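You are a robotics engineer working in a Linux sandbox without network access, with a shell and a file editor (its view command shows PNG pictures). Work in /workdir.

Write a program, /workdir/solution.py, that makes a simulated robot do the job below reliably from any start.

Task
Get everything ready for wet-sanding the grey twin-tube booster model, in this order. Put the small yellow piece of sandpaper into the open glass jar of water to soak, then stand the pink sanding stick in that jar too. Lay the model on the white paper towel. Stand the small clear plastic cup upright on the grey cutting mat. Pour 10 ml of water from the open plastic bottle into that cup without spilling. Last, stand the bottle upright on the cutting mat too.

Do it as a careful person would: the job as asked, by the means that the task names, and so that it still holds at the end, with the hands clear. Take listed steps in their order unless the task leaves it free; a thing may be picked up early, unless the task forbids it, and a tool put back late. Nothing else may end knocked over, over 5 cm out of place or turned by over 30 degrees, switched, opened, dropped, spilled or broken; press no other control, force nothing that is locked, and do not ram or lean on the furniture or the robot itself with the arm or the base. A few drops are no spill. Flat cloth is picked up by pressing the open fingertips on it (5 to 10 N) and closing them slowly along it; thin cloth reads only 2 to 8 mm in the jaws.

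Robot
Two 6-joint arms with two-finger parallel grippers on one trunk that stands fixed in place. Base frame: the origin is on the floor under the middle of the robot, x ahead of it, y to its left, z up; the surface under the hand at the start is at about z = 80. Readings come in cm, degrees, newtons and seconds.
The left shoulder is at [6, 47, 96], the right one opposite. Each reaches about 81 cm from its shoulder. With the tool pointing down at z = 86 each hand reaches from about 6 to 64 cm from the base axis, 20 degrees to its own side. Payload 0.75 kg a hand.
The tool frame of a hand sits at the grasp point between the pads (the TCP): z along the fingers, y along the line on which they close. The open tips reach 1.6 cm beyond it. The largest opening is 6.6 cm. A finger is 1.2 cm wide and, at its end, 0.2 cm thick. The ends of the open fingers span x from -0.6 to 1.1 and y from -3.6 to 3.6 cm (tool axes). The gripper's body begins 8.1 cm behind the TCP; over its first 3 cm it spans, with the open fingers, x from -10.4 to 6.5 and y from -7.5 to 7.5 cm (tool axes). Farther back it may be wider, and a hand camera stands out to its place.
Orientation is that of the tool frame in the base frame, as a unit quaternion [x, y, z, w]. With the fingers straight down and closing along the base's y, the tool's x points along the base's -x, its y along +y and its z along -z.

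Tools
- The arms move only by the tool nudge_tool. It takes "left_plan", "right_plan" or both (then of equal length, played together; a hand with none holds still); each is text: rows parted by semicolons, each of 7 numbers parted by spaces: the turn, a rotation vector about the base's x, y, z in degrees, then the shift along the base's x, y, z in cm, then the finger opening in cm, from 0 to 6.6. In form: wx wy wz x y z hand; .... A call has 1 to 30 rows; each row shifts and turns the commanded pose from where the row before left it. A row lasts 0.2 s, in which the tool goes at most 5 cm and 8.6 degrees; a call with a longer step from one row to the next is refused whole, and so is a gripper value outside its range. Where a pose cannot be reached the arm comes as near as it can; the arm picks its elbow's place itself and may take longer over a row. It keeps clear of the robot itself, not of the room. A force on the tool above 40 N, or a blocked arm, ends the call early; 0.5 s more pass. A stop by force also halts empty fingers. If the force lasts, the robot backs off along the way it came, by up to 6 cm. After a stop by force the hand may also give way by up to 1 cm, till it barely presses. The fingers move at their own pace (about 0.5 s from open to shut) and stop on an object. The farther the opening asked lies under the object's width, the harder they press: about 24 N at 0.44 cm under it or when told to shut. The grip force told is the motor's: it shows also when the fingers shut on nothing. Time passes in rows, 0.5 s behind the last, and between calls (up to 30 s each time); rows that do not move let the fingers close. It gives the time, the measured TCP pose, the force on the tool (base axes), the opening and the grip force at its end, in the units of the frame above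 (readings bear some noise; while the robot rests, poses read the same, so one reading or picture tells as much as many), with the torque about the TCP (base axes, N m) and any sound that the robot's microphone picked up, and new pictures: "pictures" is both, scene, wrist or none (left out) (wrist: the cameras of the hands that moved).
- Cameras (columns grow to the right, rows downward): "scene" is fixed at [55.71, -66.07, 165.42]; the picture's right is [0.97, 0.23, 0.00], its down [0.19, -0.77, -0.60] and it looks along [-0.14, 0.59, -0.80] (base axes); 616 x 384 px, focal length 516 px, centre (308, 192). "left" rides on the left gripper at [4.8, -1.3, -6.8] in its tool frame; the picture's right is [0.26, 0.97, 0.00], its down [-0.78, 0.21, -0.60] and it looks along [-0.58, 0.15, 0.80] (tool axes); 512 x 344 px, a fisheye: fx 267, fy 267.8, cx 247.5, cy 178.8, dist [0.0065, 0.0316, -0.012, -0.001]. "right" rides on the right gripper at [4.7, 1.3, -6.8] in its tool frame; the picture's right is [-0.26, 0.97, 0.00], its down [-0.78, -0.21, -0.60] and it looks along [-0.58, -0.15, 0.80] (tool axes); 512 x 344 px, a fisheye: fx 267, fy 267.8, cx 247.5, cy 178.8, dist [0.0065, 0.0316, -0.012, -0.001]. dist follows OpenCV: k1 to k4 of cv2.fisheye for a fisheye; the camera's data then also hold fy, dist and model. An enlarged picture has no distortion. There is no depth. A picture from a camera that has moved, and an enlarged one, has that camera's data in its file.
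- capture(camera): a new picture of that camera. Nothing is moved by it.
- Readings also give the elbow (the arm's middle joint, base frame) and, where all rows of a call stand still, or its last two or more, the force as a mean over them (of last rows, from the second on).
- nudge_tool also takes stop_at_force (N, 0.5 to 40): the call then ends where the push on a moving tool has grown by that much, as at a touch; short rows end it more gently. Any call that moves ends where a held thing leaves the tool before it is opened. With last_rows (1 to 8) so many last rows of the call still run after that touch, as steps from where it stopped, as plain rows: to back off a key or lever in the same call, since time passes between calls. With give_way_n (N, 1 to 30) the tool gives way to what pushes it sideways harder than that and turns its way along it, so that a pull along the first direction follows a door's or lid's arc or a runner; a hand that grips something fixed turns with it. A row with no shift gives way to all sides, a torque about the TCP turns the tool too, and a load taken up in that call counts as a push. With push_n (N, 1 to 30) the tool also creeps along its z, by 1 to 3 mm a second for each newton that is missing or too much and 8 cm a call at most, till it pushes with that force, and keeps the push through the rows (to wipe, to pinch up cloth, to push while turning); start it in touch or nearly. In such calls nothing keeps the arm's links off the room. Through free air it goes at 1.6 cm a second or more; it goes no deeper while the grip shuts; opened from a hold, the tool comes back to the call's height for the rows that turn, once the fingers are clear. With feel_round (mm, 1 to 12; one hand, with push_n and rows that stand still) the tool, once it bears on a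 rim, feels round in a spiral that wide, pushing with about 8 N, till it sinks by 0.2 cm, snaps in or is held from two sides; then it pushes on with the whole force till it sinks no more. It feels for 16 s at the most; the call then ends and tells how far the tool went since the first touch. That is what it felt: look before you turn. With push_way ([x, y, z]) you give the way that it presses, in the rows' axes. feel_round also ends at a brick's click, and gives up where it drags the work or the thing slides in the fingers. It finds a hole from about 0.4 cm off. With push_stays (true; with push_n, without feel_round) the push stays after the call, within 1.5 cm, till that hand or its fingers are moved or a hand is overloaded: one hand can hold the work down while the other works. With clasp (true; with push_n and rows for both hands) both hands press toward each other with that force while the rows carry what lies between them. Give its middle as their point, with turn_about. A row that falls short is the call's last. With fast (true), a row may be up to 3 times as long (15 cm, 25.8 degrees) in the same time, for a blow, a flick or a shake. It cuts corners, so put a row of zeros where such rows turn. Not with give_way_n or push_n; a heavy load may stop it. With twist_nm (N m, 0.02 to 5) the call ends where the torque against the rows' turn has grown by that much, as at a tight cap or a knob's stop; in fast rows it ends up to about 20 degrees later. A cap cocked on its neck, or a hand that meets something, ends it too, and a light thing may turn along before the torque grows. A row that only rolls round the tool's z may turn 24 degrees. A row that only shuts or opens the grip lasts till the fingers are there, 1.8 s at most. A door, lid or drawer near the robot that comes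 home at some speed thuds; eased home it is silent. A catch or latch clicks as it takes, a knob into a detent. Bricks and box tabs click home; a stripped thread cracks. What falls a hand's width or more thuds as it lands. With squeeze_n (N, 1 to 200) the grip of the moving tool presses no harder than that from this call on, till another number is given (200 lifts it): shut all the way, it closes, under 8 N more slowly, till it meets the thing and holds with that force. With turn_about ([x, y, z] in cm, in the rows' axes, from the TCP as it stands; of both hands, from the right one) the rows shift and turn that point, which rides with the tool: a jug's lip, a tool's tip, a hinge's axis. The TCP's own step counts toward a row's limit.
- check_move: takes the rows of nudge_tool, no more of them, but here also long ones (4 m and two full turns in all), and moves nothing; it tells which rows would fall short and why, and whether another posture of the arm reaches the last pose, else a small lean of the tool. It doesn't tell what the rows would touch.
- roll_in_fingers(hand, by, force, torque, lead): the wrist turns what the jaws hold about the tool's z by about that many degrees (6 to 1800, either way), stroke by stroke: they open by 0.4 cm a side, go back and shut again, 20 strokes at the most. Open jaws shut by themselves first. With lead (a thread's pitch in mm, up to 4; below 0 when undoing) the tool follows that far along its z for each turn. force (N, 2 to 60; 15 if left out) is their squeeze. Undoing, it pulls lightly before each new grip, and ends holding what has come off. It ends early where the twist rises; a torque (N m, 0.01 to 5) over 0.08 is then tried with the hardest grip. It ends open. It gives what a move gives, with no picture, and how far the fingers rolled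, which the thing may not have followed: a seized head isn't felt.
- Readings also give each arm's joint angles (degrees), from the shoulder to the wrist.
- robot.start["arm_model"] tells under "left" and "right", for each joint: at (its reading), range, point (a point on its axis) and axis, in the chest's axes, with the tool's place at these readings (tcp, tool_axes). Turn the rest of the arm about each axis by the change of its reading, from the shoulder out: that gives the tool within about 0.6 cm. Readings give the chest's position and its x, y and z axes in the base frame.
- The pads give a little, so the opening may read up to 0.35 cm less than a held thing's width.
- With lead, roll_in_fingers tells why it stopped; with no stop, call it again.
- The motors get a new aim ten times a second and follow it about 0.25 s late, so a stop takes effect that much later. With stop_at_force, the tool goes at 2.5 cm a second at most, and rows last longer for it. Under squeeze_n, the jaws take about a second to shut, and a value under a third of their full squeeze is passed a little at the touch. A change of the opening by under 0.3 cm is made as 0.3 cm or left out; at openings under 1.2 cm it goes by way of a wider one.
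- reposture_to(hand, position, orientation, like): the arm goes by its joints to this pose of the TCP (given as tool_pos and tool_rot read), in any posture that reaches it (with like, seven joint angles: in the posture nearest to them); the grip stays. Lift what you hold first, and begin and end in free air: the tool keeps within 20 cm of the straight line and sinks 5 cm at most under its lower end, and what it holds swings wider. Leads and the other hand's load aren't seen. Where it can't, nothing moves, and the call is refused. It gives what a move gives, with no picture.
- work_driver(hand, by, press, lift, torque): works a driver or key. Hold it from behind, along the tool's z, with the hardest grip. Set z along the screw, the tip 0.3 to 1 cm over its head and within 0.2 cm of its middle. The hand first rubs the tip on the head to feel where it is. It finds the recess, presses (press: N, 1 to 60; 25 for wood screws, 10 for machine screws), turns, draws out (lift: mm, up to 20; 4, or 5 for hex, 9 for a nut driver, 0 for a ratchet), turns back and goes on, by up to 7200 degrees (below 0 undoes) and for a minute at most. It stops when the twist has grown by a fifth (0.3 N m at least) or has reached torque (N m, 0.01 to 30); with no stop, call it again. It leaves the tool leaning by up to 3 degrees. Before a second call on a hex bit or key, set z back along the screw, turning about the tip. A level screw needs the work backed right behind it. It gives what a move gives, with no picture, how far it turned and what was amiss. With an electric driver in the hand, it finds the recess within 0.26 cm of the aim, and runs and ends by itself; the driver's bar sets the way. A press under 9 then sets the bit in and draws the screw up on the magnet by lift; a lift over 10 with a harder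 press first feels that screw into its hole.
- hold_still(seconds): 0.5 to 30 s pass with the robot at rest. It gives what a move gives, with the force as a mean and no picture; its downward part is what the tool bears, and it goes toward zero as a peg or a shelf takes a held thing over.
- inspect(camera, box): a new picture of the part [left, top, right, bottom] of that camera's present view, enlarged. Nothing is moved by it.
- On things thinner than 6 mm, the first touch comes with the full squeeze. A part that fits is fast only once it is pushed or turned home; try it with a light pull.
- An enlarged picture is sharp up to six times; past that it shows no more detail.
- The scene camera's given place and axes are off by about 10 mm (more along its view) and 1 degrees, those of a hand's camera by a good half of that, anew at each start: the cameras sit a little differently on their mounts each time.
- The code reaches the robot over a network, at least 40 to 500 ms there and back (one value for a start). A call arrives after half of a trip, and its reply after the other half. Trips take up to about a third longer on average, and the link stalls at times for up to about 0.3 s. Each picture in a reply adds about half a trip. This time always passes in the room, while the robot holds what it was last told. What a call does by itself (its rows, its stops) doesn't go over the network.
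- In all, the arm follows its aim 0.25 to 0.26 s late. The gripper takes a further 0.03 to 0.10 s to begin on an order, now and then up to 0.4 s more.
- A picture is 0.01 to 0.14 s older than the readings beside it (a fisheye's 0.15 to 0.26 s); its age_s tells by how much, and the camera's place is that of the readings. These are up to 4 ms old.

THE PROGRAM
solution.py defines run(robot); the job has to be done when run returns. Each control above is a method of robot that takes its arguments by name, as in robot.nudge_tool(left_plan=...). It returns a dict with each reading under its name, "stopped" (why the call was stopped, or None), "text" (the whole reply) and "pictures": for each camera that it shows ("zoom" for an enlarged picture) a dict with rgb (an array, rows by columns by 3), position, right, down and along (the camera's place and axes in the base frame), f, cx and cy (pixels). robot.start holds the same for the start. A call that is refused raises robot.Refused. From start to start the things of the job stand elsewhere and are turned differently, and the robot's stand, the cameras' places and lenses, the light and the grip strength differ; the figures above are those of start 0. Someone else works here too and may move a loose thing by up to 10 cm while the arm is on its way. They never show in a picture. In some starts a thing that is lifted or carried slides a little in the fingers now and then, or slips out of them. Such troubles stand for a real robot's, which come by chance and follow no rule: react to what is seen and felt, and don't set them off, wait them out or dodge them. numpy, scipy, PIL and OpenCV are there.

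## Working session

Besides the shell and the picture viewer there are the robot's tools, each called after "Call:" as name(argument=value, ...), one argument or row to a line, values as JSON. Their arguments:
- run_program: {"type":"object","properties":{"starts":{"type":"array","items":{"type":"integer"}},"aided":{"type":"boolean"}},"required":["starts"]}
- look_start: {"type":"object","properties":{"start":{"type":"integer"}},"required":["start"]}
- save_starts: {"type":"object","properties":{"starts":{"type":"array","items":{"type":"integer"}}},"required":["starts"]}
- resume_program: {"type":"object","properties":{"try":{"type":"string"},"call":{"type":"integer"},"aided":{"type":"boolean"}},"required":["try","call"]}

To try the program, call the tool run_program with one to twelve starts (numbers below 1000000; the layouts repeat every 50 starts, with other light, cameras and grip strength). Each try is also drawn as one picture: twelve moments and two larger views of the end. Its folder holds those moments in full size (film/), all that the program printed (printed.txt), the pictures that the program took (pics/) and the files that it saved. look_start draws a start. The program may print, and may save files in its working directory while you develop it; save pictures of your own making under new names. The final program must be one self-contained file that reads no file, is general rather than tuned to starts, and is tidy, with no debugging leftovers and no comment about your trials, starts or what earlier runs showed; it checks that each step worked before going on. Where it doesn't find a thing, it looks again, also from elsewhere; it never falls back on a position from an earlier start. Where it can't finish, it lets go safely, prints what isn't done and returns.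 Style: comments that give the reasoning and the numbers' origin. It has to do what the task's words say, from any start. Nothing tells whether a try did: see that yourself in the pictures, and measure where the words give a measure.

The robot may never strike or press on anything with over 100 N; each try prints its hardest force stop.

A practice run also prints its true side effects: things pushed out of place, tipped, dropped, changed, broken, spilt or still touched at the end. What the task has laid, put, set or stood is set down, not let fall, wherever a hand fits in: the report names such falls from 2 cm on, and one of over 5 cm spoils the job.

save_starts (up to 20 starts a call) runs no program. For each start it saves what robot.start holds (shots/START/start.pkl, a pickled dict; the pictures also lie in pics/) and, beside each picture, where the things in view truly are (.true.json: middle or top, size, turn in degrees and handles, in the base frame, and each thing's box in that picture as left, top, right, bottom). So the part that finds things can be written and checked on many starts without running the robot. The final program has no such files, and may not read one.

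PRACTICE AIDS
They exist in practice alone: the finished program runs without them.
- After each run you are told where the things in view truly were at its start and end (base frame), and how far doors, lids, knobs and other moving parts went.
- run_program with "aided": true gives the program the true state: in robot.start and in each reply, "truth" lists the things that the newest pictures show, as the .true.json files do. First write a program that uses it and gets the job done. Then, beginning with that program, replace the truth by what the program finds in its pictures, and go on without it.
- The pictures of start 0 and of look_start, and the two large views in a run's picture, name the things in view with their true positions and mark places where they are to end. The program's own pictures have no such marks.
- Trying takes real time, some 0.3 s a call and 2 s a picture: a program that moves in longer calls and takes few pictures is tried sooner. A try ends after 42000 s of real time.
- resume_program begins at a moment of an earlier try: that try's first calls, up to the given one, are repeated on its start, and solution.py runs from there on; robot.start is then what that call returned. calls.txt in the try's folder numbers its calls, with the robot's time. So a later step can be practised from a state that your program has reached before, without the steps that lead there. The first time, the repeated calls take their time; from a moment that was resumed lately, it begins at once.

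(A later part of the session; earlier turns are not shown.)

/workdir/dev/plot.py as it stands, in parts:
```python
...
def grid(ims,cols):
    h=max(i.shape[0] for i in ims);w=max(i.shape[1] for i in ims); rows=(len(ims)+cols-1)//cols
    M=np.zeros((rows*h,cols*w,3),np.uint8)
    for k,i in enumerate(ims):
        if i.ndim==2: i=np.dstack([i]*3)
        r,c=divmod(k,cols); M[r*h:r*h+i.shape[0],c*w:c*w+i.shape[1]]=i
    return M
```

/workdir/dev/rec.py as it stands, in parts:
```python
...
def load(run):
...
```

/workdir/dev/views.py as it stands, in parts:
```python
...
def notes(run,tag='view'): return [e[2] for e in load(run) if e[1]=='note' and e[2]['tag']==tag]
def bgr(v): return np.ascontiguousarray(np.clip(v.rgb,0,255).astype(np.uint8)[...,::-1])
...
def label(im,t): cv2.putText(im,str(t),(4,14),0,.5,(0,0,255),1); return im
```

```bash
cd /workdir && ls -la . src dev runs && cat src/a_head.py src/b_mat.py
```

```text
.:
total 36
drwxr-xr-x  8 agent agent 4096 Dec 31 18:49 .
drwxr-xr-x 22 root  root  4096 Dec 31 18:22 ..
drwxr-xr-x  3 agent agent 4096 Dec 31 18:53 dev
drwxr-xr-x  2 agent agent 4096 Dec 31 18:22 pics
drwxr-xr-x 20 agent agent 4096 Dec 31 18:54 runs
drwxr-xr-x 37 agent agent 4096 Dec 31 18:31 shots
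-rw-r--r--  1 agent agent 1666 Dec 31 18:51 solution.py
drwxr-xr-x  2 agent agent 4096 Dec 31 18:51 src
drwxr-xr-x  3 agent agent 4096 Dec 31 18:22 start0

dev:
total 80324
drwxr-xr-x 3 agent agent     4096 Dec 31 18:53 .
drwxr-xr-x 8 agent agent     4096 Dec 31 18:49 ..
drwxr-xr-x 2 agent agent     4096 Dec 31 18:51 __pycache__
-rw-r--r-- 1 agent agent     2228 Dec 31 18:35 base.py
-rw-r--r-- 1 agent agent      152 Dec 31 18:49 build.py
-rw-r--r-- 1 agent agent     1527 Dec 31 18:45 carve.py
-rw-r--r-- 1 agent agent    27545 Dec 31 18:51 core.py
-rw-r--r-- 1 agent agent     2431 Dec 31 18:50 design.py
-rw-r--r-- 1 agent agent      500 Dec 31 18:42 fr.py
-rw-r--r-- 1 agent agent     2086 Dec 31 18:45 grip.py
-rw-r--r-- 1 agent agent 42466094 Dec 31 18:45 gripviews.pkl
-rw-r--r-- 1 agent agent     2333 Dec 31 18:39 kin.py
-rw-r--r-- 1 agent agent      721 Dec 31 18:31 lay2.py
-rw-r--r-- 1 agent agent     1035 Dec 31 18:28 layouts.py
-rw-r--r-- 1 agent agent  2305758 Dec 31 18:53 m.png
-rw-r--r-- 1 agent agent     4916 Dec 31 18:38 mat.py
-rw-r--r-- 1 agent agent 37366103 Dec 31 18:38 matfits.pkl
-rw-r--r-- 1 agent agent      650 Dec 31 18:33 mont.py
-rw-r--r-- 1 agent agent      604 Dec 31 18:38 ortho.py
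-rw-r--r-- 1 agent agent     1399 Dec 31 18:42 plot.py
-rw-r--r-- 1 agent agent      911 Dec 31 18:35 rec.py
-rw-r--r-- 1 agent agent      756 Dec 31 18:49 t1.py
-rw-r--r-- 1 agent agent      601 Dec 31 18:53 views.py

runs:
total 80
drwxr-xr-x 20 agent agent 4096 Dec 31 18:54 .
drwxr-xr-x  8 agent agent 4096 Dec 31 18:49 ..
drwxr-xr-x  4 agent agent 4096 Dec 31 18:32 003_start0
drwxr-xr-x  4 agent agent 4096 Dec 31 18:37 004_start0
drwxr-xr-x  4 agent agent 4096 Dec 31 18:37 004_start1
drwxr-xr-x  4 agent agent 4096 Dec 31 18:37 004_start8
drwxr-xr-x  4 agent agent 4096 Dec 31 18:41 005_start0
drwxr-xr-x  4 agent agent 4096 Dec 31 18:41 005_start8
drwxr-xr-x  4 agent agent 4096 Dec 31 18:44 006_start9
drwxr-xr-x  4 agent agent 4096 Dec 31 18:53 007_start0
drwxr-xr-x  4 agent agent 4096 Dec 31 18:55 008_start10
drwxr-xr-x  4 agent agent 4096 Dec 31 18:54 008_start11
drwxr-xr-x  4 agent agent 4096 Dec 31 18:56 008_start15
drwxr-xr-x  4 agent agent 4096 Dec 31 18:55 008_start17
drwxr-xr-x  4 agent agent 4096 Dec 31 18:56 008_start2
drwxr-xr-x  4 agent agent 4096 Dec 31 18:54 008_start22
drwxr-xr-x  4 agent agent 4096 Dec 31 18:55 008_start25
drwxr-xr-x  4 agent agent 4096 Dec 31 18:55 008_start34
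drwxr-xr-x  4 agent agent 4096 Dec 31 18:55 008_start4
drwxr-xr-x  4 agent agent 4096 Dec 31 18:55 008_start7

src:
total 44
drwxr-xr-x 2 agent agent 4096 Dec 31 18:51 .
drwxr-xr-x 8 agent agent 4096 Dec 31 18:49 ..
-rw-r--r-- 1 agent agent 7247 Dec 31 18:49 a_head.py
-rw-r--r-- 1 agent agent 5311 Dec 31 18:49 b_mat.py
-rw-r--r-- 1 agent agent 9333 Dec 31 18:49 c_arm.py
-rw-r--r-- 1 agent agent 5656 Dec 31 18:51 f_bench.py
"""Get the bench ready for wet-sanding the booster model.

Units are cm, degrees and seconds, in the robot's base frame.
"""
import itertools
from dataclasses import dataclass, field, replace

import cv2
import numpy as np
from scipy.ndimage import gaussian_filter1d, map_coordinates
from scipy.optimize import least_squares
from scipy.spatial.transform import Rotation


class Trouble(Exception):
    """A step did not work out; the message says what was seen or felt."""


# ---------------------------------------------------------------- geometry

X, Y, UP = np.eye(3)
DOWNWARD = np.diag([-1.0, 1.0, -1.0])  # tool axes with the fingers straight down
TABLE = 80.0                           # given height of the bench
MAT_TOP = TABLE + 0.2


def turn(vector):
    """Rotation matrix (or stack of them) from a rotation vector in degrees."""
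    return Rotation.from_rotvec(np.asarray(vector, float), degrees=True).as_matrix()


def turn_vector(matrix):
    return Rotation.from_matrix(matrix).as_rotvec(degrees=True)


def spin(axis, angle):
    """Rotation about coordinate axis 0, 1 or 2; the angle may be an array."""
    a = np.radians(angle)
    i, j = (axis + 1) % 3, (axis + 2) % 3
    matrix = np.zeros(np.shape(a) + (3, 3))
    matrix[..., axis, axis] = 1
    matrix[..., i, i] = matrix[..., j, j] = np.cos(a)
    matrix[..., j, i] = np.sin(a)
    matrix[..., i, j] = -np.sin(a)
    return matrix


def heading(angle):
    """Level unit vector with that azimuth."""
    return spin(2, angle)[..., 0]


def azimuth(vector):
    return np.degrees(np.arctan2(vector[..., 1], vector[..., 0]))


def wrap(angle, period=360):
    return (angle + period / 2) % period - period / 2


def norm(vector):
    return np.linalg.norm(vector, axis=-1)


def unit(vector):
    return vector / (norm(vector)[..., None] + 1e-12)


def at_height(point, z):
    return np.array([point[0], point[1], z], float)


def leaning(toward, lean, roll=0.0):
    """Tool axes with the fingers leaning from the vertical toward an azimuth."""
    return spin(2, toward) @ spin(1, -np.asarray(lean, float)) @ DOWNWARD @ spin(2, roll)


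def circle(radius, z, count=48):
    return heading(np.arange(count) * 360 / count) * radius + UP * z


def combinations(*choices):
    """One array per choice, together running through all their combinations."""
    return np.array(list(itertools.product(*choices)), float).T


@dataclass
class Pose:
    """A frame, or a stack of frames: origin p and axes R (as columns)."""
    p: np.ndarray
    R: np.ndarray

    def __matmul__(self, other):
        return Pose(self.p + (self.R @ other.p[..., None])[..., 0], self.R @ other.R)

    def __getitem__(self, index):
        return Pose(self.p[index], self.R[index])

    def inverse(self):
        back = np.swapaxes(self.R, -1, -2)
        return Pose(-(back @ self.p[..., None])[..., 0], back)

    def place(self, points):
        """Points given in this frame, in the base frame."""
        return points @ np.swapaxes(self.R, -1, -2) + self.p[..., None, :]

    def shifted(self, shift):
        return Pose(self.p + shift, self.R)

    def backed(self, distance):
        """Drawn back along the fingers."""
        return Pose(self.p - self.R[..., 2] * distance, self.R)

    def toward(self, goal, step=1.0, angle_step=3.0):
        """Poses along the straight line to the goal, both ends included."""
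        angle = turn_vector(goal.R @ self.R.T)
        count = int(max(norm(goal.p - self.p) / step, norm(angle) / angle_step)) + 2
        share = np.linspace(0, 1, count)[:, None]
        return Pose(self.p + share * (goal.p - self.p), turn(share * angle) @ self.R)


def small_pose(six):
    """Pose from a rotation vector and a shift."""
    return Pose(np.array(six[3:6], float), turn(six[:3]))


def flat_pose(x, y, z, yaw=0.0):
    return Pose(np.array([x, y, z], float), spin(2, yaw))


# ---------------------------------------------------------------- pictures

@dataclass
class View:
    """A picture with its lens and the camera's pose (x right, y down, z along)."""
    rgb: np.ndarray
    pose: Pose
    focal: np.ndarray
    centre: np.ndarray
    fisheye: np.ndarray = None

    @classmethod
    def of(cls, picture):
        axes = np.stack([picture[k] for k in ("right", "down", "along")], 1)
        pose = Pose(np.array(picture["position"], float), Rotation.from_matrix(axes).as_matrix())
        focal = np.array([picture["f"], picture.get("fy", picture["f"])])
        return cls(picture["rgb"].astype(np.float32), pose, focal,
                   np.array([picture["cx"], picture["cy"]]),
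                   picture["dist"] if picture.get("model") == "fisheye" else None)

    @property
    def grey(self):
        return cv2.cvtColor(self.rgb, cv2.COLOR_RGB2GRAY)

    def pixel(self, points):
        local = (points - self.pose.p) @ self.pose.R
        across, depth = local[..., :2], local[..., 2:]
        if self.fisheye is None:
            return across / np.maximum(depth, 1e-3) * self.focal + self.centre
        radius = norm(across)[..., None] + 1e-9
        angle = np.minimum(np.arctan2(radius, depth), 1.6)
        bent = angle * np.polyval([*self.fisheye[::-1], 1], angle ** 2)
        return across / radius * bent * self.focal + self.centre

    def inside(self, pixels, border=3):
        size = np.array(self.rgb.shape[1::-1])
        return ((pixels >= border) & (pixels < size - 1 - border)).all(-1)

    def sample(self, image, points):
        """The image at a 2-d array of 3-d points; 0 outside the picture."""
        pixels = np.clip(self.pixel(points), -9, 9999).astype(np.float32)
        return cv2.remap(image, pixels[..., 0], pixels[..., 1], cv2.INTER_LINEAR)


def plane_grid(half_x, half_y, cell):
    """Points of a level grid round the origin, indexed [x, y]."""
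    xs, ys = (np.arange(-round(h / cell), round(h / cell) + 1) * cell for h in (half_x, half_y))
    return np.stack(np.meshgrid(xs, ys, [0.0], indexing="ij"), -1)[:, :, 0]


def blur(image, sigma):
    return cv2.GaussianBlur(image, (0, 0), sigma)


def peak(values):
    """Fractional index and height of each row's largest inner value."""
    j = values[:, 1:-1].argmax(1) + 1
    before, top, after = (values[np.arange(len(j)), j + k] for k in (-1, 0, 1))
    return j + np.clip((before - after) / np.minimum(2 * (before - 2 * top + after), -1e-6), -0.5, 0.5), top


def crossings(view, points, normals, tangents):
    """For points on outlines: pixel, direction across the outline there, pixels per cm that way."""
    pixels = view.pixel(points)
    along = unit(view.pixel(points + 0.02 * tangents) - pixels)
    across = along[:, ::-1] * [1, -1]
    scale = ((view.pixel(points + 0.02 * normals) - pixels) * across).sum(1) / 0.02
    return pixels, across * np.where(scale < 0, -1, 1)[:, None], np.abs(scale)


def profiles(image, pixels, across, offsets, width=1.5):
    """The image across each outline point at these pixel offsets, averaged a little along it."""
    spots = pixels[:, None] + offsets[..., None] * across[:, None]
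    along = (across[:, ::-1] * [1, -1])[:, None]
    return sum(map_coordinates(image, np.moveaxis(spots + k * along, -1, 0)[::-1], order=1, mode="nearest")
               for k in (-width, 0, width)) / 3


# ---------------------------------------------------------------- the mat as a ruler

INCH = 2.54
MAT_HALF = np.array([16.55, 24.2])  # the "18 x 12" mat with its margins, measured
FINGER_GREY = 45                    # the robot is darker than this, the mat is lighter


def mat_marks():
    """Points on the mat's print, their normals (toward the lighter side) and which are thin lines.

    The print is an inch grid with concentric squares of 2, 4, 6 and 8 inches in the middle.
    """
    marks = []
    for normal in (X, -X, Y, -Y):
        along = np.cross(UP, normal)
        for half, sign in ((1, 1), (2, -1), (3, 1), (4, -1)):
            marks += [((normal * half + along * t) * INCH, normal * sign, 0)
                      for t in np.arange(0.25 - half, half, 0.5)]
        reach, length = abs(normal[:2] @ MAT_HALF), abs(along[:2] @ MAT_HALF) - 1.6
        marks += [(normal * reach + along * t, normal, 0) for t in np.arange(-length, length, 1.5)]
    for normal, along, lines, length in ((X, Y, 5, 8), (Y, X, 8, 5)):
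        marks += [((normal * i + along * t) * INCH, normal, 1) for i in range(-lines, lines + 1)
                  for t in np.arange(0.25 - length, length, 0.5) if max(abs(i), abs(t)) > 4.1]
    points, normals, thin = map(np.array, zip(*marks))
    return points, normals, thin.astype(bool)


MAT_POINTS, MAT_NORMALS, MAT_THIN = mat_marks()


def mat_is_light(points):
    """Where the squares' print, or the bench round the mat, is light."""
    ring = np.abs(points[..., :2]).max(-1) / INCH
    return ((ring < 4) & (ring % 2 > 1)) | (np.abs(points[..., :2]) > MAT_HALF).any(-1)


def match_mat(view, guess, reach, yaws):
    """The mat's rough pose in this view, by matching its light and dark areas."""
    cell = 0.5
    pattern = mat_is_light(plane_grid(18, 26, cell)).astype(np.float32)
    pattern -= blur(pattern, 6)
    grid, grey, found = plane_grid(18 + reach, 26 + reach, cell), view.grey, []
    for yaw in yaws:
        frame = guess @ flat_pose(0, 0, 0, yaw)
        top = view.sample(grey, grid @ frame.R.T + frame.p)
        seen = (top > FINGER_GREY + 10).astype(np.float32)
        top = (top - blur(top * seen, 6) / (blur(seen, 6) + 1e-3)) * seen
        score = cv2.matchTemplate(top, pattern, cv2.TM_CCORR)
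        i, j = np.unravel_index(score.argmax(), score.shape)
        found.append((score.max(), frame @ flat_pose(i * cell - reach, j * cell - reach, 0)))
    return max(found, key=lambda item: item[0])[1]


@dataclass
class MatSight:
    """Marks of the mat found in one picture."""
    view: View          # posed in the mat's frame
    points: np.ndarray
    pixels: np.ndarray
    across: np.ndarray
    share: float        # of the marks with an edge nearby, how many fit

    def misfit(self, camera):
        """Pixel distances from the marks, were the camera at this pose in the mat's frame."""
        return ((replace(self.view, pose=camera).pixel(self.points) - self.pixels) * self.across).sum(1)

    @property
    def good(self):
        return len(self.points) > 130 and self.share > 0.75


def sight_mat(view, mat, reaches=(1.5, 1.2, 1.0, 0.6, 0.4, 0.25, 0.2)):
    """Fit the camera's pose to the print, searching less and less far (cm) round each mark."""
    view, grey = replace(view, pose=mat.inverse() @ view.pose), view.grey
    for reach in reaches:
        pixels, across, scale = crossings(view, MAT_POINTS, MAT_NORMALS, np.cross(MAT_NORMALS, UP))
        # The grid lines repeat each inch, so they only count once the search is shorter than half that.
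        used = view.inside(pixels) & (~MAT_THIN | ((reach < 1.1) & (scale > 3)))
        span = np.maximum(reach * scale[used], 2.5)[:, None]
        offsets = np.linspace(-1, 1, 41) * span
        far_in, near_in, on, near_out, far_out = (
            profiles(grey, pixels[used], across[used], offsets + k) for k in (-2.2, -1.2, 0, 1.2, 2.2))
        line = (2 * on - far_in - far_out) * (np.abs(far_in - far_out) < 25)
        step = (near_out - near_in) * (np.minimum(near_in, far_in) > FINGER_GREY - 10)
        index, height = peak(np.where(MAT_THIN[used, None], line, step))
        found = pixels[used] + across[used] * (index[:, None] / 20 - 1) * span
        clear = height > 12
        sight = MatSight(view, MAT_POINTS[used][clear], found[clear], across[used][clear], 0.0)
        if clear.sum() < 30:
            return sight
        fit = least_squares(lambda x: sight.misfit(view.pose @ small_pose(x)), np.zeros(6), loss="cauchy",
                            f_scale=max(0.4, 0.15 * np.median(span)), max_nfev=15)
        view = replace(view, pose=view.pose @ small_pose(fit.x))
    fits = np.abs(fit.fun) < 0.7
    return MatSight(view, sight.points[fits], sight.pixels[fits], sight.across[fits], fits.mean())


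def find_mat(views):
    """The mat's pose, from whichever picture shows it best."""
    found = []
    for view in views:
        # Searched: any turn, within 30 cm of the middle of the arms' reach ahead.
        rough = match_mat(view, flat_pose(55, 0, MAT_TOP), 30, np.arange(-90, 90, 5))
        sight = sight_mat(view, rough)
        if sight.good:
            found.append((len(sight.points), rough))
    if not found:
        raise Trouble("the cutting mat is not to be seen")
    return max(found, key=lambda item: item[0])[1]
```

```bash
cd /workdir && cat src/c_arm.py src/f_bench.py
```

```text
# ---------------------------------------------------------------- one arm

JOINTS = [0, 1, 3, 4, 5, 6]  # the third of the seven read joints is fixed
# A joint stays put until its aim leads it by this much (measured with small steps to and fro):
# the middle of that dead band, which gravity shifts, and half its width.
SLACK_MIDDLE = np.array([0.0, -0.55, -0.25, 0.0, 0.0, 0.0])
SLACK_HALF = np.array([0.12, 1.1, 0.5, 0.15, 0.15, 0.15])
WIDE_OPEN = 6.6


class Arm:
    """Kinematics, calibration and motion of one arm.

    Joint angles here are the true ones (reading plus calibrated offset), with the left arm's mirrored
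    signs undone: waist, shoulder, elbow, forearm roll, wrist bend, tool roll.
    """

    def __init__(self, robot, side):
        self.robot, self.side = robot, side
        model = robot.start["arm_model"][side]
        self.outward = 1 if side == "left" else -1
        self.signs = np.array([-self.outward, 1, 1, -self.outward, 1, -self.outward])
        shoulder, elbow, wrist = np.array(model["point"])[[1, 3, 5]]
        self.shoulder = shoulder + np.round(robot.start["chest position"], 1)
        self.lengths = norm(np.diff([shoulder, elbow, wrist, model["tcp"]], axis=0))
        self.crook = np.degrees(np.arccos(unit(elbow - shoulder)[2])) - model["at"][1]
        self.limits = np.array(model["range"])[JOINTS]
        self.offsets = np.zeros(6)  # true joint angles less their readings
        self.mount = np.zeros(6)    # the hand camera's true pose in its given one
        self.slack = SLACK_MIDDLE.copy()
        self.opening = WIDE_OPEN
        self.load = None            # points on the held thing, in the tool frame
        self.note(robot.start)
        self.aim = self.q - self.offsets

    # -- kinematics

    def links(self, q):
        """Elbow, wrist and tool pose for joint angles (or a stack of them)."""
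        waist = spin(2, q[..., 0])
        upper, fore = waist @ spin(1, q[..., 1] + self.crook), waist @ spin(1, q[..., 1] + q[..., 2])
        axes = fore @ spin(2, q[..., 3]) @ spin(1, q[..., 4]) @ spin(2, q[..., 5])
        elbow = self.shoulder + self.lengths[0] * upper[..., 2]
        wrist = elbow + self.lengths[1] * fore[..., 2]
        return elbow, wrist, Pose(wrist + self.lengths[2] * axes[..., 2], axes)

    def tool(self, q):
        return self.links(q)[2]

    def solve(self, pose):
        """Joint angles for a tool pose (or a stack), elbow up and wrist bend positive; NaN out of reach."""
        upper, fore, hand = self.lengths
        wrist = pose.p - hand * pose.R[..., 2] - self.shoulder
        cosine = (norm(wrist) ** 2 - upper ** 2 - fore ** 2) / (2 * upper * fore)
        bend = np.arccos(np.where(np.abs(cosine) <= 1, cosine, np.nan))
        rise = (np.arctan2(norm(wrist[..., :2]), wrist[..., 2])
                - np.arctan2(fore * np.sin(bend), upper + fore * np.cos(bend)))
        waist, pitch, shoulder = azimuth(wrist), np.degrees(rise + bend), np.degrees(rise) - self.crook
        rest = np.swapaxes(spin(2, waist) @ spin(1, pitch), -1, -2) @ pose.R
        return np.stack([waist, shoulder, pitch - shoulder, azimuth(rest[..., 2]),
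                         np.degrees(np.arccos(np.clip(rest[..., 2, 2], -1, 1))),
                         np.degrees(np.arctan2(rest[..., 2, 1], -rest[..., 2, 0]))], -1)

    def ease(self, q):
        """Degrees to the nearest joint limit, stretched elbow or straight wrist; below 0 is no use.

        Near the last two, small tool moves need big joint moves and friction reads as a large force.
        """
        room = np.minimum(q - self.limits[:, 0], self.limits[:, 1] - q).min(-1) - 12
        return np.nan_to_num(np.minimum(room, np.minimum(q[..., 2] - self.crook - 26, q[..., 4] - 11)), nan=-99)

    # -- readings

    def note(self, reply):
        self.read_q = np.array(reply[self.side + "_joint angles"])[JOINTS] * self.signs
        self.read_pose = Pose(np.array(reply[self.side + "_tool_pos"]),
                              Rotation.from_quat(reply[self.side + "_tool_rot"]).as_matrix())
        self.width = reply[self.side + "_gripper_width"]
        self.time = reply["time"]

    def correction(self, read_q, offsets):
        """The rigid move from where the hand is read to where it truly is."""
        return self.tool(read_q + offsets) @ self.tool(read_q).inverse()

    @property
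    def pose(self):
        return self.correction(self.read_q, self.offsets) @ self.read_pose

    @property
    def q(self):
        """True joint angles. They are read to 0.1 degrees only; the finer tool position trims them."""
        trim = np.linalg.lstsq(self.jacobian(self.read_q)[:3], self.read_pose.p - self.tool(self.read_q).p,
                               rcond=None)[0]
        return self.read_q + self.offsets + trim

    def jacobian(self, q):
        """Tool shift (cm) and turn (degrees) for one degree of each joint."""
        here, there = self.tool(q), self.tool(q + 0.01 * np.eye(6))
        return np.hstack([there.p - here.p, turn_vector(there.R @ here.R.T)]).T / 0.01

    def true_view(self, picture):
        view = View.of(picture)
        return replace(view, pose=self.correction(self.read_q, self.offsets) @ view.pose @ small_pose(self.mount))

    # -- motion

    def send(self, aims, **options):
        """Play these joint aims, one a row, as the tool steps that nudge_tool takes."""
        poses = self.tool(np.vstack([self.aim, aims]))
        rows = []
        for k in range(len(aims)):
            step = np.r_[turn_vector(poses.R[k + 1] @ poses.R[k].T), poses.p[k + 1] - poses.p[k]]
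            parts = int(max(norm(step[:3]) / 8.4, norm(step[3:]) / 4.9)) + 1  # a row's limits
            rows += [" ".join(f"{v:.4f}" for v in (*step / parts, self.opening))] * parts
        calls = -(-len(rows) // 30)
        for chunk in np.array_split(rows, calls):
            reply = self.robot.nudge_tool(**{self.side + "_plan": "; ".join(chunk)}, **options)
            self.note(reply)
            if reply["stopped"]:
                self.aim = self.q - self.offsets
                raise Trouble(f"the {self.side} arm was stopped: {reply['stopped']}")
        self.aim = aims[-1]
        return reply

    def follow(self, path, pace=1.0, free=True, **options):
        """Move along a path of joint angles, leading each joint by its dead band.

        At pace 1 a row goes 3 cm or 6 degrees. In free air the lag at the end shows where the bands lie.
        """
        start = self.q
        path = np.vstack([start, path[1:]])
        poses = self.tool(path)
        cost = np.maximum(norm(np.diff(poses.p, axis=0)) / 3, np.abs(np.diff(path, axis=0)).max(1) / 6)
        clock = np.r_[0, np.cumsum(cost + 1e-6)]
        # Set off and arrive gently, so that water does not slop and nothing overshoots.
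        share = np.linspace(0, 1, int(1.25 * clock[-1] / pace) + 2)
        share -= 0.04 * np.sin(2 * np.pi * share)
        wanted = np.stack([np.interp(share * clock[-1], clock, joint) for joint in path.T], 1)
        lag = self.aim - (start - self.offsets)
        stuck, aims, way = start.copy(), [], np.zeros(6)
        for q in wanted[1:]:
            moves = np.abs(q - stuck) > 0.06
            way = np.where(moves, np.sign(q - stuck), way)
            stuck = np.where(moves, q, stuck)
            aims.append(q - self.offsets + np.where(way != 0, self.slack + way * SLACK_HALF, lag))
        reply = self.send(np.array(aims), **options)
        if free:
            lag = self.aim - (self.q - self.offsets)
            self.slack = np.where(way != 0, lag - way * SLACK_HALF,
                                  np.clip(self.slack, lag - SLACK_HALF, lag + SLACK_HALF))
        return reply

    def line(self, goal, pace=1.0, **options):
        """Move the tool straight to a pose."""
        path = self.solve(self.pose.toward(goal))
        if np.isnan(path).any() or np.abs(np.diff(path, axis=0)).max() > 25:
            raise Trouble(f"the {self.side} arm cannot go straight on from here")
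        return self.follow(path, pace, **options)

    def settle(self, goal, within=0.1, tries=6):
        """Trim the tool onto a pose that it is already near; the miss that remains is returned."""
        for _ in range(tries):
            if norm(goal.p - self.pose.p) < within and norm(turn_vector(goal.R @ self.pose.R.T)) < 12 * within:
                break
            self.line(goal)
        return norm(goal.p - self.pose.p)

    def grip(self, opening, rows=3, **options):
        self.opening = opening
        self.send(np.tile(self.aim, (rows, 1)), **options)
        return self.width

    def reposture(self, q):
        """Go to a posture by the joints. That also makes the commanded pose known exactly."""
        aim = q - self.offsets
        goal = self.tool(aim)
        like = np.zeros(7)
        like[JOINTS] = aim * self.signs
        self.note(self.robot.reposture_to(hand=self.side, position=goal.p.tolist(), like=like.tolist(),
                                          orientation=Rotation.from_matrix(goal.R).as_quat().tolist()))
        self.aim, self.slack = aim, SLACK_MIDDLE.copy()

    # -- the hand camera

    def picture(self):
        """A picture as the camera gives it, once the arm has come to rest."""
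        return self.send(self.aim[None], pictures="wrist")["pictures"][self.side]


# ---------------------------------------------------------------- robot and bench together

# Looks at the mat that between them tell all joint offsets apart (picked for the least variance):
# waist turn from the mat's direction, reach, the fingers' azimuth from the arm's, their lean, roll.
CALIBRATION_LOOKS = [(-12, 48, 40, 20, 100), (12, 58, 40, 40, 100), (12, 58, 0, 40, 60),
                     (12, 38, -40, 40, -100), (0, 58, -40, 40, -150), (-12, 58, 40, 40, -20)]
HIGH = TABLE + 25  # at this tool height the whole hand clears the 16 cm bottle, even uncalibrated


class Bench:
    def __init__(self, robot):
        self.robot = robot
        self.left, self.right = self.arms = Arm(robot, "left"), Arm(robot, "right")
        self.scene = View.of(robot.start["pictures"]["scene"])
        self.mat = find_mat([View.of(picture) for picture in robot.start["pictures"].values()])

    def other(self, arm):
        return self.right if arm is self.left else self.left

    def parked(self, arm):
        """A posture high up at the arm's own side, out of the other's way and of the pictures."""
        toward = -arm.outward * 12
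        return arm.solve(Pose(at_height(arm.shoulder, HIGH + 5) + 25 * heading(toward), leaning(toward, 10)))

    # -- calibration

    def calibrate(self):
        """Find the joint offsets, the cameras' true poses and the mat's, from pictures of the mat."""
        for arm in self.arms:
            arm.reposture(arm.solve(Pose(at_height(arm.pose.p, HIGH + 5), arm.pose.R)))
            arm.follow([arm.q, self.parked(arm)], pace=1.3)
        sights = []
        for arm in self.arms:
            inward, to_mat = -arm.outward, azimuth(self.mat.p - arm.shoulder)
            for waist, reach, aside, lean, roll in CALIBRATION_LOOKS:
                toward = to_mat + inward * waist
                pose = Pose(at_height(arm.shoulder, HIGH) + reach * heading(toward),
                            leaning(toward + inward * aside, lean, inward * roll))
                arm.follow([arm.q, arm.solve(pose)], pace=1.3)
                view = View.of(arm.picture())
                seen_at = match_mat(view, self.mat, 9, range(-9, 10, 3))
                sight = sight_mat(view, seen_at)
                if sight.good:
                    sights.append((arm, arm.read_q, view.pose, sight))
            if sum(entry[0] is arm for entry in sights) < 4:
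                raise Trouble(f"the {arm.side} camera saw too little of the mat to calibrate that arm")
            arm.follow([arm.q, self.parked(arm)], pace=1.3)
        self.fit_arms(sights)
        self.fit_scene_camera()

    def fit_arms(self, sights):
        start = np.r_[self.mat.p[:2], MAT_TOP, azimuth(self.mat.R[:, 0])]
        # Spreads as given: a few degrees a joint, half a degree and half a cm at a camera's mount.
        spread = np.r_[[2.5] * 6, [0.55] * 6, [2.5] * 6, [0.55] * 6, 5, 5, 0.1, 5]

        def misfit(x):
            from_base, parts = flat_pose(*start + x[24:]).inverse(), [x / spread]
            for arm, read_q, camera, sight in sights:
                own = x[:12] if arm is self.left else x[12:24]
                parts.append(sight.misfit(from_base @ arm.correction(read_q, own[:6]) @ camera
                                          @ small_pose(own[6:])) / 2)
            return np.concatenate(parts)

        fit = least_squares(misfit, np.zeros(28))
        self.left.offsets, self.left.mount, self.right.offsets, self.right.mount = fit.x[:24].reshape(4, 6)
        self.mat = flat_pose(*start + fit.x[24:])
        error = 2 * fit.fun[28:].std()
        print(f"calibrated on {len(sights)} pictures, to {error:.2f} px")
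        if error > 1.5:
            raise Trouble("the pictures of the mat do not agree with the arms' readings")

    def fit_scene_camera(self):
        view = self.scene_view()
        rough = sight_mat(view, match_mat(view, self.mat, 9, (-3, 0, 3)))
        if not rough.good:
            raise Trouble("the scene camera does not show the mat")
        self.scene = replace(view, pose=self.mat @ rough.view.pose)
        halves = [self.scene_view(self.mat.p + side * 11 * self.mat.R[:, 1], 15) for side in (-1, 1)]
        sights = [sight_mat(half, self.mat, (0.3, 0.15)) for half in halves if half]
        fit = least_squares(lambda x: np.concatenate([s.misfit(rough.view.pose @ small_pose(x))
                                                      for s in sights + [rough]]), np.zeros(6))
        self.scene = replace(view, pose=self.mat @ rough.view.pose @ small_pose(fit.x))

    # -- pictures

    def enlarged(self, camera, whole, point, radius):
        """An enlarged picture of a ball round a point, or None if that is out of the camera's view."""
        ball = point + radius * np.vstack([whole.pose.R.T[:2], -whole.pose.R.T[:2]])
        pixels, size = whole.pixel(ball), whole.rgb.shape[1::-1]
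        low, high = np.clip(pixels.min(0), 0, size), np.clip(pixels.max(0), 0, size)
        if (high - low).min() < 12:
            return None
        return self.robot.inspect(camera=camera, box=[int(v) for v in (*low, *high)])["pictures"]["zoom"]

    def scene_view(self, point=None, radius=None):
        if point is None:
            picture = self.robot.capture(camera="scene")["pictures"]["scene"]
        else:
            picture = self.enlarged("scene", self.scene, point, radius)
        return picture and replace(View.of(picture), pose=self.scene.pose)

    def hand_view(self, arm, whole=None, point=None, radius=None):
        picture = arm.picture() if whole is None else self.enlarged(arm.side, whole, point, radius)
        return picture and arm.true_view(picture)
```

```bash
cd /workdir && cat solution.py dev/build.py dev/rec.py dev/views.py dev/plot.py dev/layouts.py dev/mont.py
```

```text
import sys; sys.path.insert(0,'/workdir/dev')
from core import *; from rec import Rec
np.set_printoptions(precision=2,suppress=True,linewidth=200)
def run(robot):
    robot=Rec(robot); b=Bench(robot); b.calibrate()
    T={t['name']:t for t in robot.start['truth']}
    print(b.mat.p,azimuth(b.mat.R[:,0]),T['twin booster model']['centre']); 
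    for a in b.arms: print(a.offsets,a.mount)
    robot.note('cal',mat=b.mat,truth=T)
    for y in (-18,2,22): robot.note('view',kind='scene',view=b.scene_view(np.array([36,y,84.]),17))
    for a in b.arms:
        def look(pt,d,lean,dirn=0):
            az=azimuth(pt-a.shoulder)
            R=leaning(az+dirn,lean); P=Pose(pt-R@[-.3*d+2,0,d],R); q=a.solve(P)
            if a.ease(q)<0 or P.p[2]<99: return None
            a.follow([a.q,q],1.3); w=b.hand_view(a); robot.note('view',kind=a.side+'_whole',view=w,tool=a.pose,opening=a.opening)
            print(a.side,a.pose.p-P.p,a.slack); return w
        for n in ('curled sandpaper','rinse jar','fine sanding stick','water cup','water bottle','twin booster model'):
            pt=np.array(T[n]['centre']); d=norm((pt-a.shoulder)[:2])
            if (a is b.left)!=(pt[1]>0): continue
            for lean in (0,15,30,45,60):
                w=look(pt,(101-pt[2])/np.cos(np.radians(lean+12)),lean)
                if w: robot.note('view',kind=a.side,of=n,view=b.hand_view(a,w,pt,{'fine sanding stick':9,'water bottle':10,'twin booster model':13}.get(n,6)),tool=a.pose); break
        a.follow([a.q,b.parked(a)],1.3)
    for n,r in (('rinse jar',6),('water cup',5),('water bottle',10)): robot.note('view',kind='scene',of=n,view=b.scene_view(np.array(T[n]['centre']),r))
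import glob
src=''.join(open(f).read() for f in sorted(glob.glob('/workdir/src/[a-z]_*.py')))
open('/workdir/dev/core.py','w').write(src.rstrip()+'\n')
"""dev only: wraps robot, records every call + reply to log.pkl in the run folder"""
import pickle, os, numpy as np
class Rec:
    def __init__(s, robot):
        s._r=robot; s.start=robot.start; s.Refused=robot.Refused; s.n=0
        s.f=open('log.pkl','wb'); s._dump('start',{},robot.start)
    def _dump(s,name,kw,r):
        pickle.dump((s.n,name,kw,r),s.f); s.f.flush()
    def note(s,tag,**kw):
        pickle.dump((s.n,'note',dict(tag=tag,**kw),None),s.f); s.f.flush()
    def __getattr__(s,name):
        fn=getattr(s._r,name)
        def call(**kw):
            s.n+=1
            r=fn(**kw); s._dump(name,kw,r); return r
        return call
def load(run):
    import glob
    if isinstance(run,int): run=glob.glob('/workdir/runs/%03d_*'%run)[0]
    out=[]
    with open(run+'/log.pkl','rb') as f:
        while True:
            try: out.append(pickle.load(f))
            except EOFError: return out
from core import *; from rec import load; from plot import grid
np.set_printoptions(precision=2,suppress=True,linewidth=200)
def notes(run,tag='view'): return [e[2] for e in load(run) if e[1]=='note' and e[2]['tag']==tag]
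def bgr(v): return np.ascontiguousarray(np.clip(v.rgb,0,255).astype(np.uint8)[...,::-1])
def draw(im,v,pts,col=(0,0,255),r=1):
    for u in v.pixel(np.asarray(pts).reshape(-1,3)):
        if abs(u).max()<5000: cv2.circle(im,(int(round(u[0]*8)),int(round(u[1]*8))),r*4,col,-1,cv2.LINE_AA,3)
    return im
def label(im,t): cv2.putText(im,str(t),(4,14),0,.5,(0,0,255),1); return im
import cv2,numpy as np
def plot(series,w=600,h=260,title='',dots=True):
    """series: list of (x,y)"""
    im=np.full((h,w,3),255,np.uint8); X=np.concatenate([np.asarray(s[0],float) for s in series]);Y=np.concatenate([np.asarray(s[1],float) for s in series])
    x0,x1,y0,y1=np.nanmin(X),np.nanmax(X)+1e-9,np.nanmin(Y),np.nanmax(Y)+1e-9
    f=lambda x,y:(int(45+(x-x0)/(x1-x0)*(w-55)),int(h-20-(y-y0)/(y1-y0)*(h-40)))
    for v in np.linspace(y0,y1,5): cv2.line(im,f(x0,v),f(x1,v),(225,225,225)); cv2.putText(im,'%.2f'%v,(0,f(x0,v)[1]),0,.35,(0,0,0))
    for v in np.linspace(x0,x1,7): cv2.line(im,f(v,y0),f(v,y1),(225,225,225)); cv2.putText(im,'%.1f'%v,(f(v,y0)[0]-12,h-5),0,.35,(0,0,0))
    cols=[(200,0,0),(0,0,220),(0,150,0),(0,140,220),(160,0,160),(120,120,0),(0,0,0)]
    for k,(x,y) in enumerate(series):
        pts=[f(a,b) for a,b in zip(x,y) if np.isfinite(b)]
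        for a,b in zip(pts,pts[1:]): cv2.line(im,a,b,cols[k%7],1,cv2.LINE_AA)
        if dots:
            for a in pts: cv2.circle(im,a,2,cols[k%7],-1)
    cv2.putText(im,title,(50,12),0,.45,(0,0,0)); return im
def grid(ims,cols):
    h=max(i.shape[0] for i in ims);w=max(i.shape[1] for i in ims); rows=(len(ims)+cols-1)//cols
    M=np.zeros((rows*h,cols*w,3),np.uint8)
    for k,i in enumerate(ims):
        if i.ndim==2: i=np.dstack([i]*3)
        r,c=divmod(k,cols); M[r*h:r*h+i.shape[0],c*w:c*w+i.shape[1]]=i
    return M
import json,glob,pickle,sys,os
names=['curled sandpaper','rinse jar','fine sanding stick','twin booster model','paper towel','water cup','water bottle','cutting mat']
def truth(s):
    T={}
    for c in ['left','right','scene']:
        for t in json.load(open(f'shots/{s}/pics/000_{c}.true.json'))['things']:
            k=t['name']+('_top' if 'top' in t else '')
            T[k]=t
    return T
if __name__=='__main__':
  S=sorted(int(x) for x in os.listdir('shots'))
  for n in names+['cutting mat_top','unpainted model wing','spring clamp','stirring stick']:
    print(n)
    for s in S:
        t=truth(s).get(n)
        if t: print('  ',s,t.get('centre',t.get('top')),t.get('size'),t.get('yaw'),t.get('own_corners',''),t.get('top_z',''))
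        else: print('  ',s,None)
  print(set(k for s in S for k in truth(s)))
  for s in S:
    d=pickle.load(open(f'shots/{s}/start.pkl','rb'))
    print(s,d['left_tool_pos'],d['right_tool_pos'],d['scene']['position'],d['scene']['along'],d['scene']['f'],d['left']['f'],d['chest position'])
import sys,cv2,numpy as np
# usage: mont.py out cols scale files...
out,cols,sc=sys.argv[1],int(sys.argv[2]),float(sys.argv[3])
ims=[cv2.imread(f) for f in sys.argv[4:]]
ims=[cv2.resize(i,None,fx=sc,fy=sc,interpolation=cv2.INTER_CUBIC if sc>1 else cv2.INTER_AREA) for i in ims]
h=max(i.shape[0] for i in ims);w=max(i.shape[1] for i in ims)
rows=(len(ims)+cols-1)//cols
M=np.zeros((rows*h,cols*w,3),np.uint8)
for k,(i,f) in enumerate(zip(ims,sys.argv[4:])):
    r,c=divmod(k,cols); M[r*h:r*h+i.shape[0],c*w:c*w+i.shape[1]]=i
    cv2.putText(M,'/'.join(f.split('/')[-3:]).replace('/pics','')[-40:],(c*w+3,r*h+14),0,0.45,(0,0,255),1)
cv2.imwrite(out,M)
```

View /workdir/start0/pics/000_scene.png

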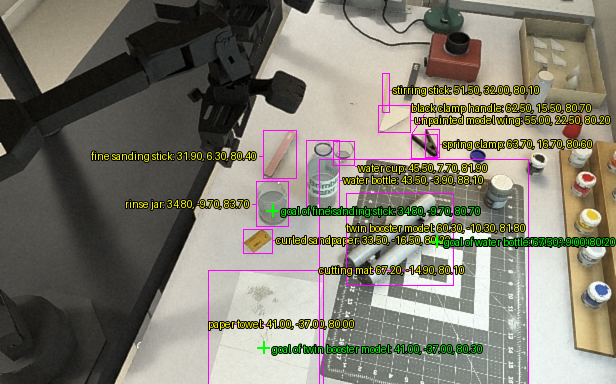

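```bash
cd /workdir && cat shots/0/pics/000_scene.true.json | python3 -c "
import json,sys
d=json.load(sys.stdin)
for t in d['things']: print(t)
print([k for k in d])
"; ls runs/007_start0 runs/007_start0/*|head -30; cat runs/007_start0/printed.txt | tail -5
```

```text
{'name': 'curled sandpaper', 'centre': [33.5, -16.5, 80.2], 'corners': [[36.2, -15.4, 80.0], [33.5, -13.6, 80.0], [30.8, -17.6, 80.0], [33.6, -19.4, 80.0]], 'top_z': 80.5, 'own_corners': [[33.5, -13.6, 80.0], [30.8, -17.6, 80.0], [33.6, -19.4, 80.0], [36.2, -15.4, 80.0]], 'lies_open': 1.0, 'box': [243, 229, 272, 253]}
{'name': 'rinse jar', 'centre': [34.8, -9.7, 83.7], 'size': [6.0, 6.0, 7.4], 'yaw': -178.0, 'tilt': 0, 'foot_top_z': [80.0, 87.4], 'box': [256, 181, 288, 226]}
{'name': 'fine sanding stick', 'centre': [31.9, 6.3, 80.4], 'size': [14.0, 1.9, 0.8], 'yaw': -98.0, 'tilt': 0, 'foot_top_z': [80.0, 80.8], 'box': [263, 130, 296, 178]}
{'name': 'twin booster model', 'centre': [60.3, -10.3, 81.8], 'size': [22.2, 7.5, 3.3], 'yaw': -126.0, 'tilt': 0, 'foot_top_z': [80.2, 83.5], 'box': [346, 193, 453, 285]}
{'name': 'paper towel', 'centre': [41.0, -37.0, 80.0], 'corners': [[49.6, -50.5, 80.0], [47.9, -22.6, 80.3], [32.4, -23.5, 80.3], [34.1, -51.4, 80.1]], 'top_z': 80.3, 'own_corners': [[32.4, -23.5, 80.3], [34.1, -51.4, 80.1], [49.6, -50.5, 80.0], [47.9, -22.6, 80.3]], 'lies_open': 1.0, 'box': [208, 270, 323, 384]}
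{'name': 'water cup', 'centre': [45.5, 7.7, 81.9], 'size': [4.5, 4.4, 3.8], 'yaw': 168.0, 'tilt': 0, 'foot_top_z': [80.0, 83.8], 'box': [333, 141, 354, 165]}
{'name': 'cutting mat', 'top': [67.5, -9.0, 80.2], 'size': [30.0, 30.0], 'yaw': -90.0}
{'name': 'water bottle', 'centre': [43.5, -3.9, 88.1], 'size': [6.2, 6.2, 16.3], 'yaw': 44.0, 'tilt': 0, 'foot_top_z': [80.0, 96.3], 'box': [306, 140, 339, 211]}
{'name': 'unpainted model wing', 'centre': [55.0, 22.5, 80.2], 'size': [9.0, 5.6, 0.4], 'yaw': -95.0, 'tilt': 0, 'foot_top_z': [80.0, 80.4], 'box': [378, 105, 410, 132]}
{'name': 'stirring stick', 'centre': [51.5, 32.0, 80.1], 'size': [14.0, 0.6, 0.2], 'yaw': -87.0, 'tilt': 0, 'foot_top_z': [80.0, 80.2], 'box': [382, 73, 389, 112]}
{'name': 'black clamp handle', 'centre': [62.5, 15.5, 80.7], 'moves': 'turns', 'axis': [0.0, 0.0, -1.0], 'pivot': [63.5, 15.7, 80.6], 'now': -0.0, 'shut_open': [0.0, 40.0], 'box': [411, 134, 437, 158]}
{'name': 'cutting mat', 'centre': [67.2, -14.9, 80.1], 'size': [48.4, 33.1, 0.2], 'yaw': -90.0, 'tilt': 0, 'foot_top_z': [80.0, 80.2], 'box': [319, 159, 528, 384]}
{'name': 'spring clamp', 'centre': [63.7, 16.7, 80.6], 'size': [7.4, 2.8, 1.3], 'yaw': -52.0, 'tilt': 0, 'foot_top_z': [80.0, 81.3], 'box': [425, 129, 439, 157]}
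['time_s', 'things']
runs/007_start0/calls.txt
runs/007_start0/film.png
runs/007_start0/log.pkl
runs/007_start0/printed.txt
runs/007_start0/solution.py

runs/007_start0:
calls.txt
film
film.png
log.pkl
pics
printed.txt
solution.py

runs/007_start0/film:
00_0s.png
01_11s.png
02_18s.png
03_30s.png
04_38s.png
05_54s.png
06_60s.png
07_69s.png
08_74s.png
09_87s.png
10_94s.png
11_100s.png

runs/007_start0/pics:
left [ 0.05 -0.26 -0.23] [ 0.14 -1.   -1.08  0.02  0.49 -0.05]
right [ 0.16  0.17 -0.8 ] [ 0.16 -1.15 -0.44 -0.03  0.02  0.1 ]
right [-0.14  0.13 -0.13] [-0.03 -0.99 -0.84 -0.09  0.39 -0.02]
right [-0.01  0.13 -0.06] [-0.2  -1.32 -0.45 -0.02 -0.3   0.16]
right [ 0.23 -0.02 -0.08] [-0.06 -1.5  -0.39 -0.02  0.02 -0.06]
```

```bash
cd /workdir/dev && cat > t2.py <<'E'
from views import *
import sys
run=sys.argv[1]
N=notes('/workdir/runs/'+run)
ims=[label(cv2.resize(bgr(n['view']),(512,int(512*n['view'].rgb.shape[0]/n['view'].rgb.shape[1]))),n['kind']+' '+n.get('of','')) for n in N if 'whole' not in n['kind'] and n['view'] is not None]
cv2.imwrite('m.png',grid(ims,4))
E
python3 t2.py 008_start4
```

```text
(no output)
```

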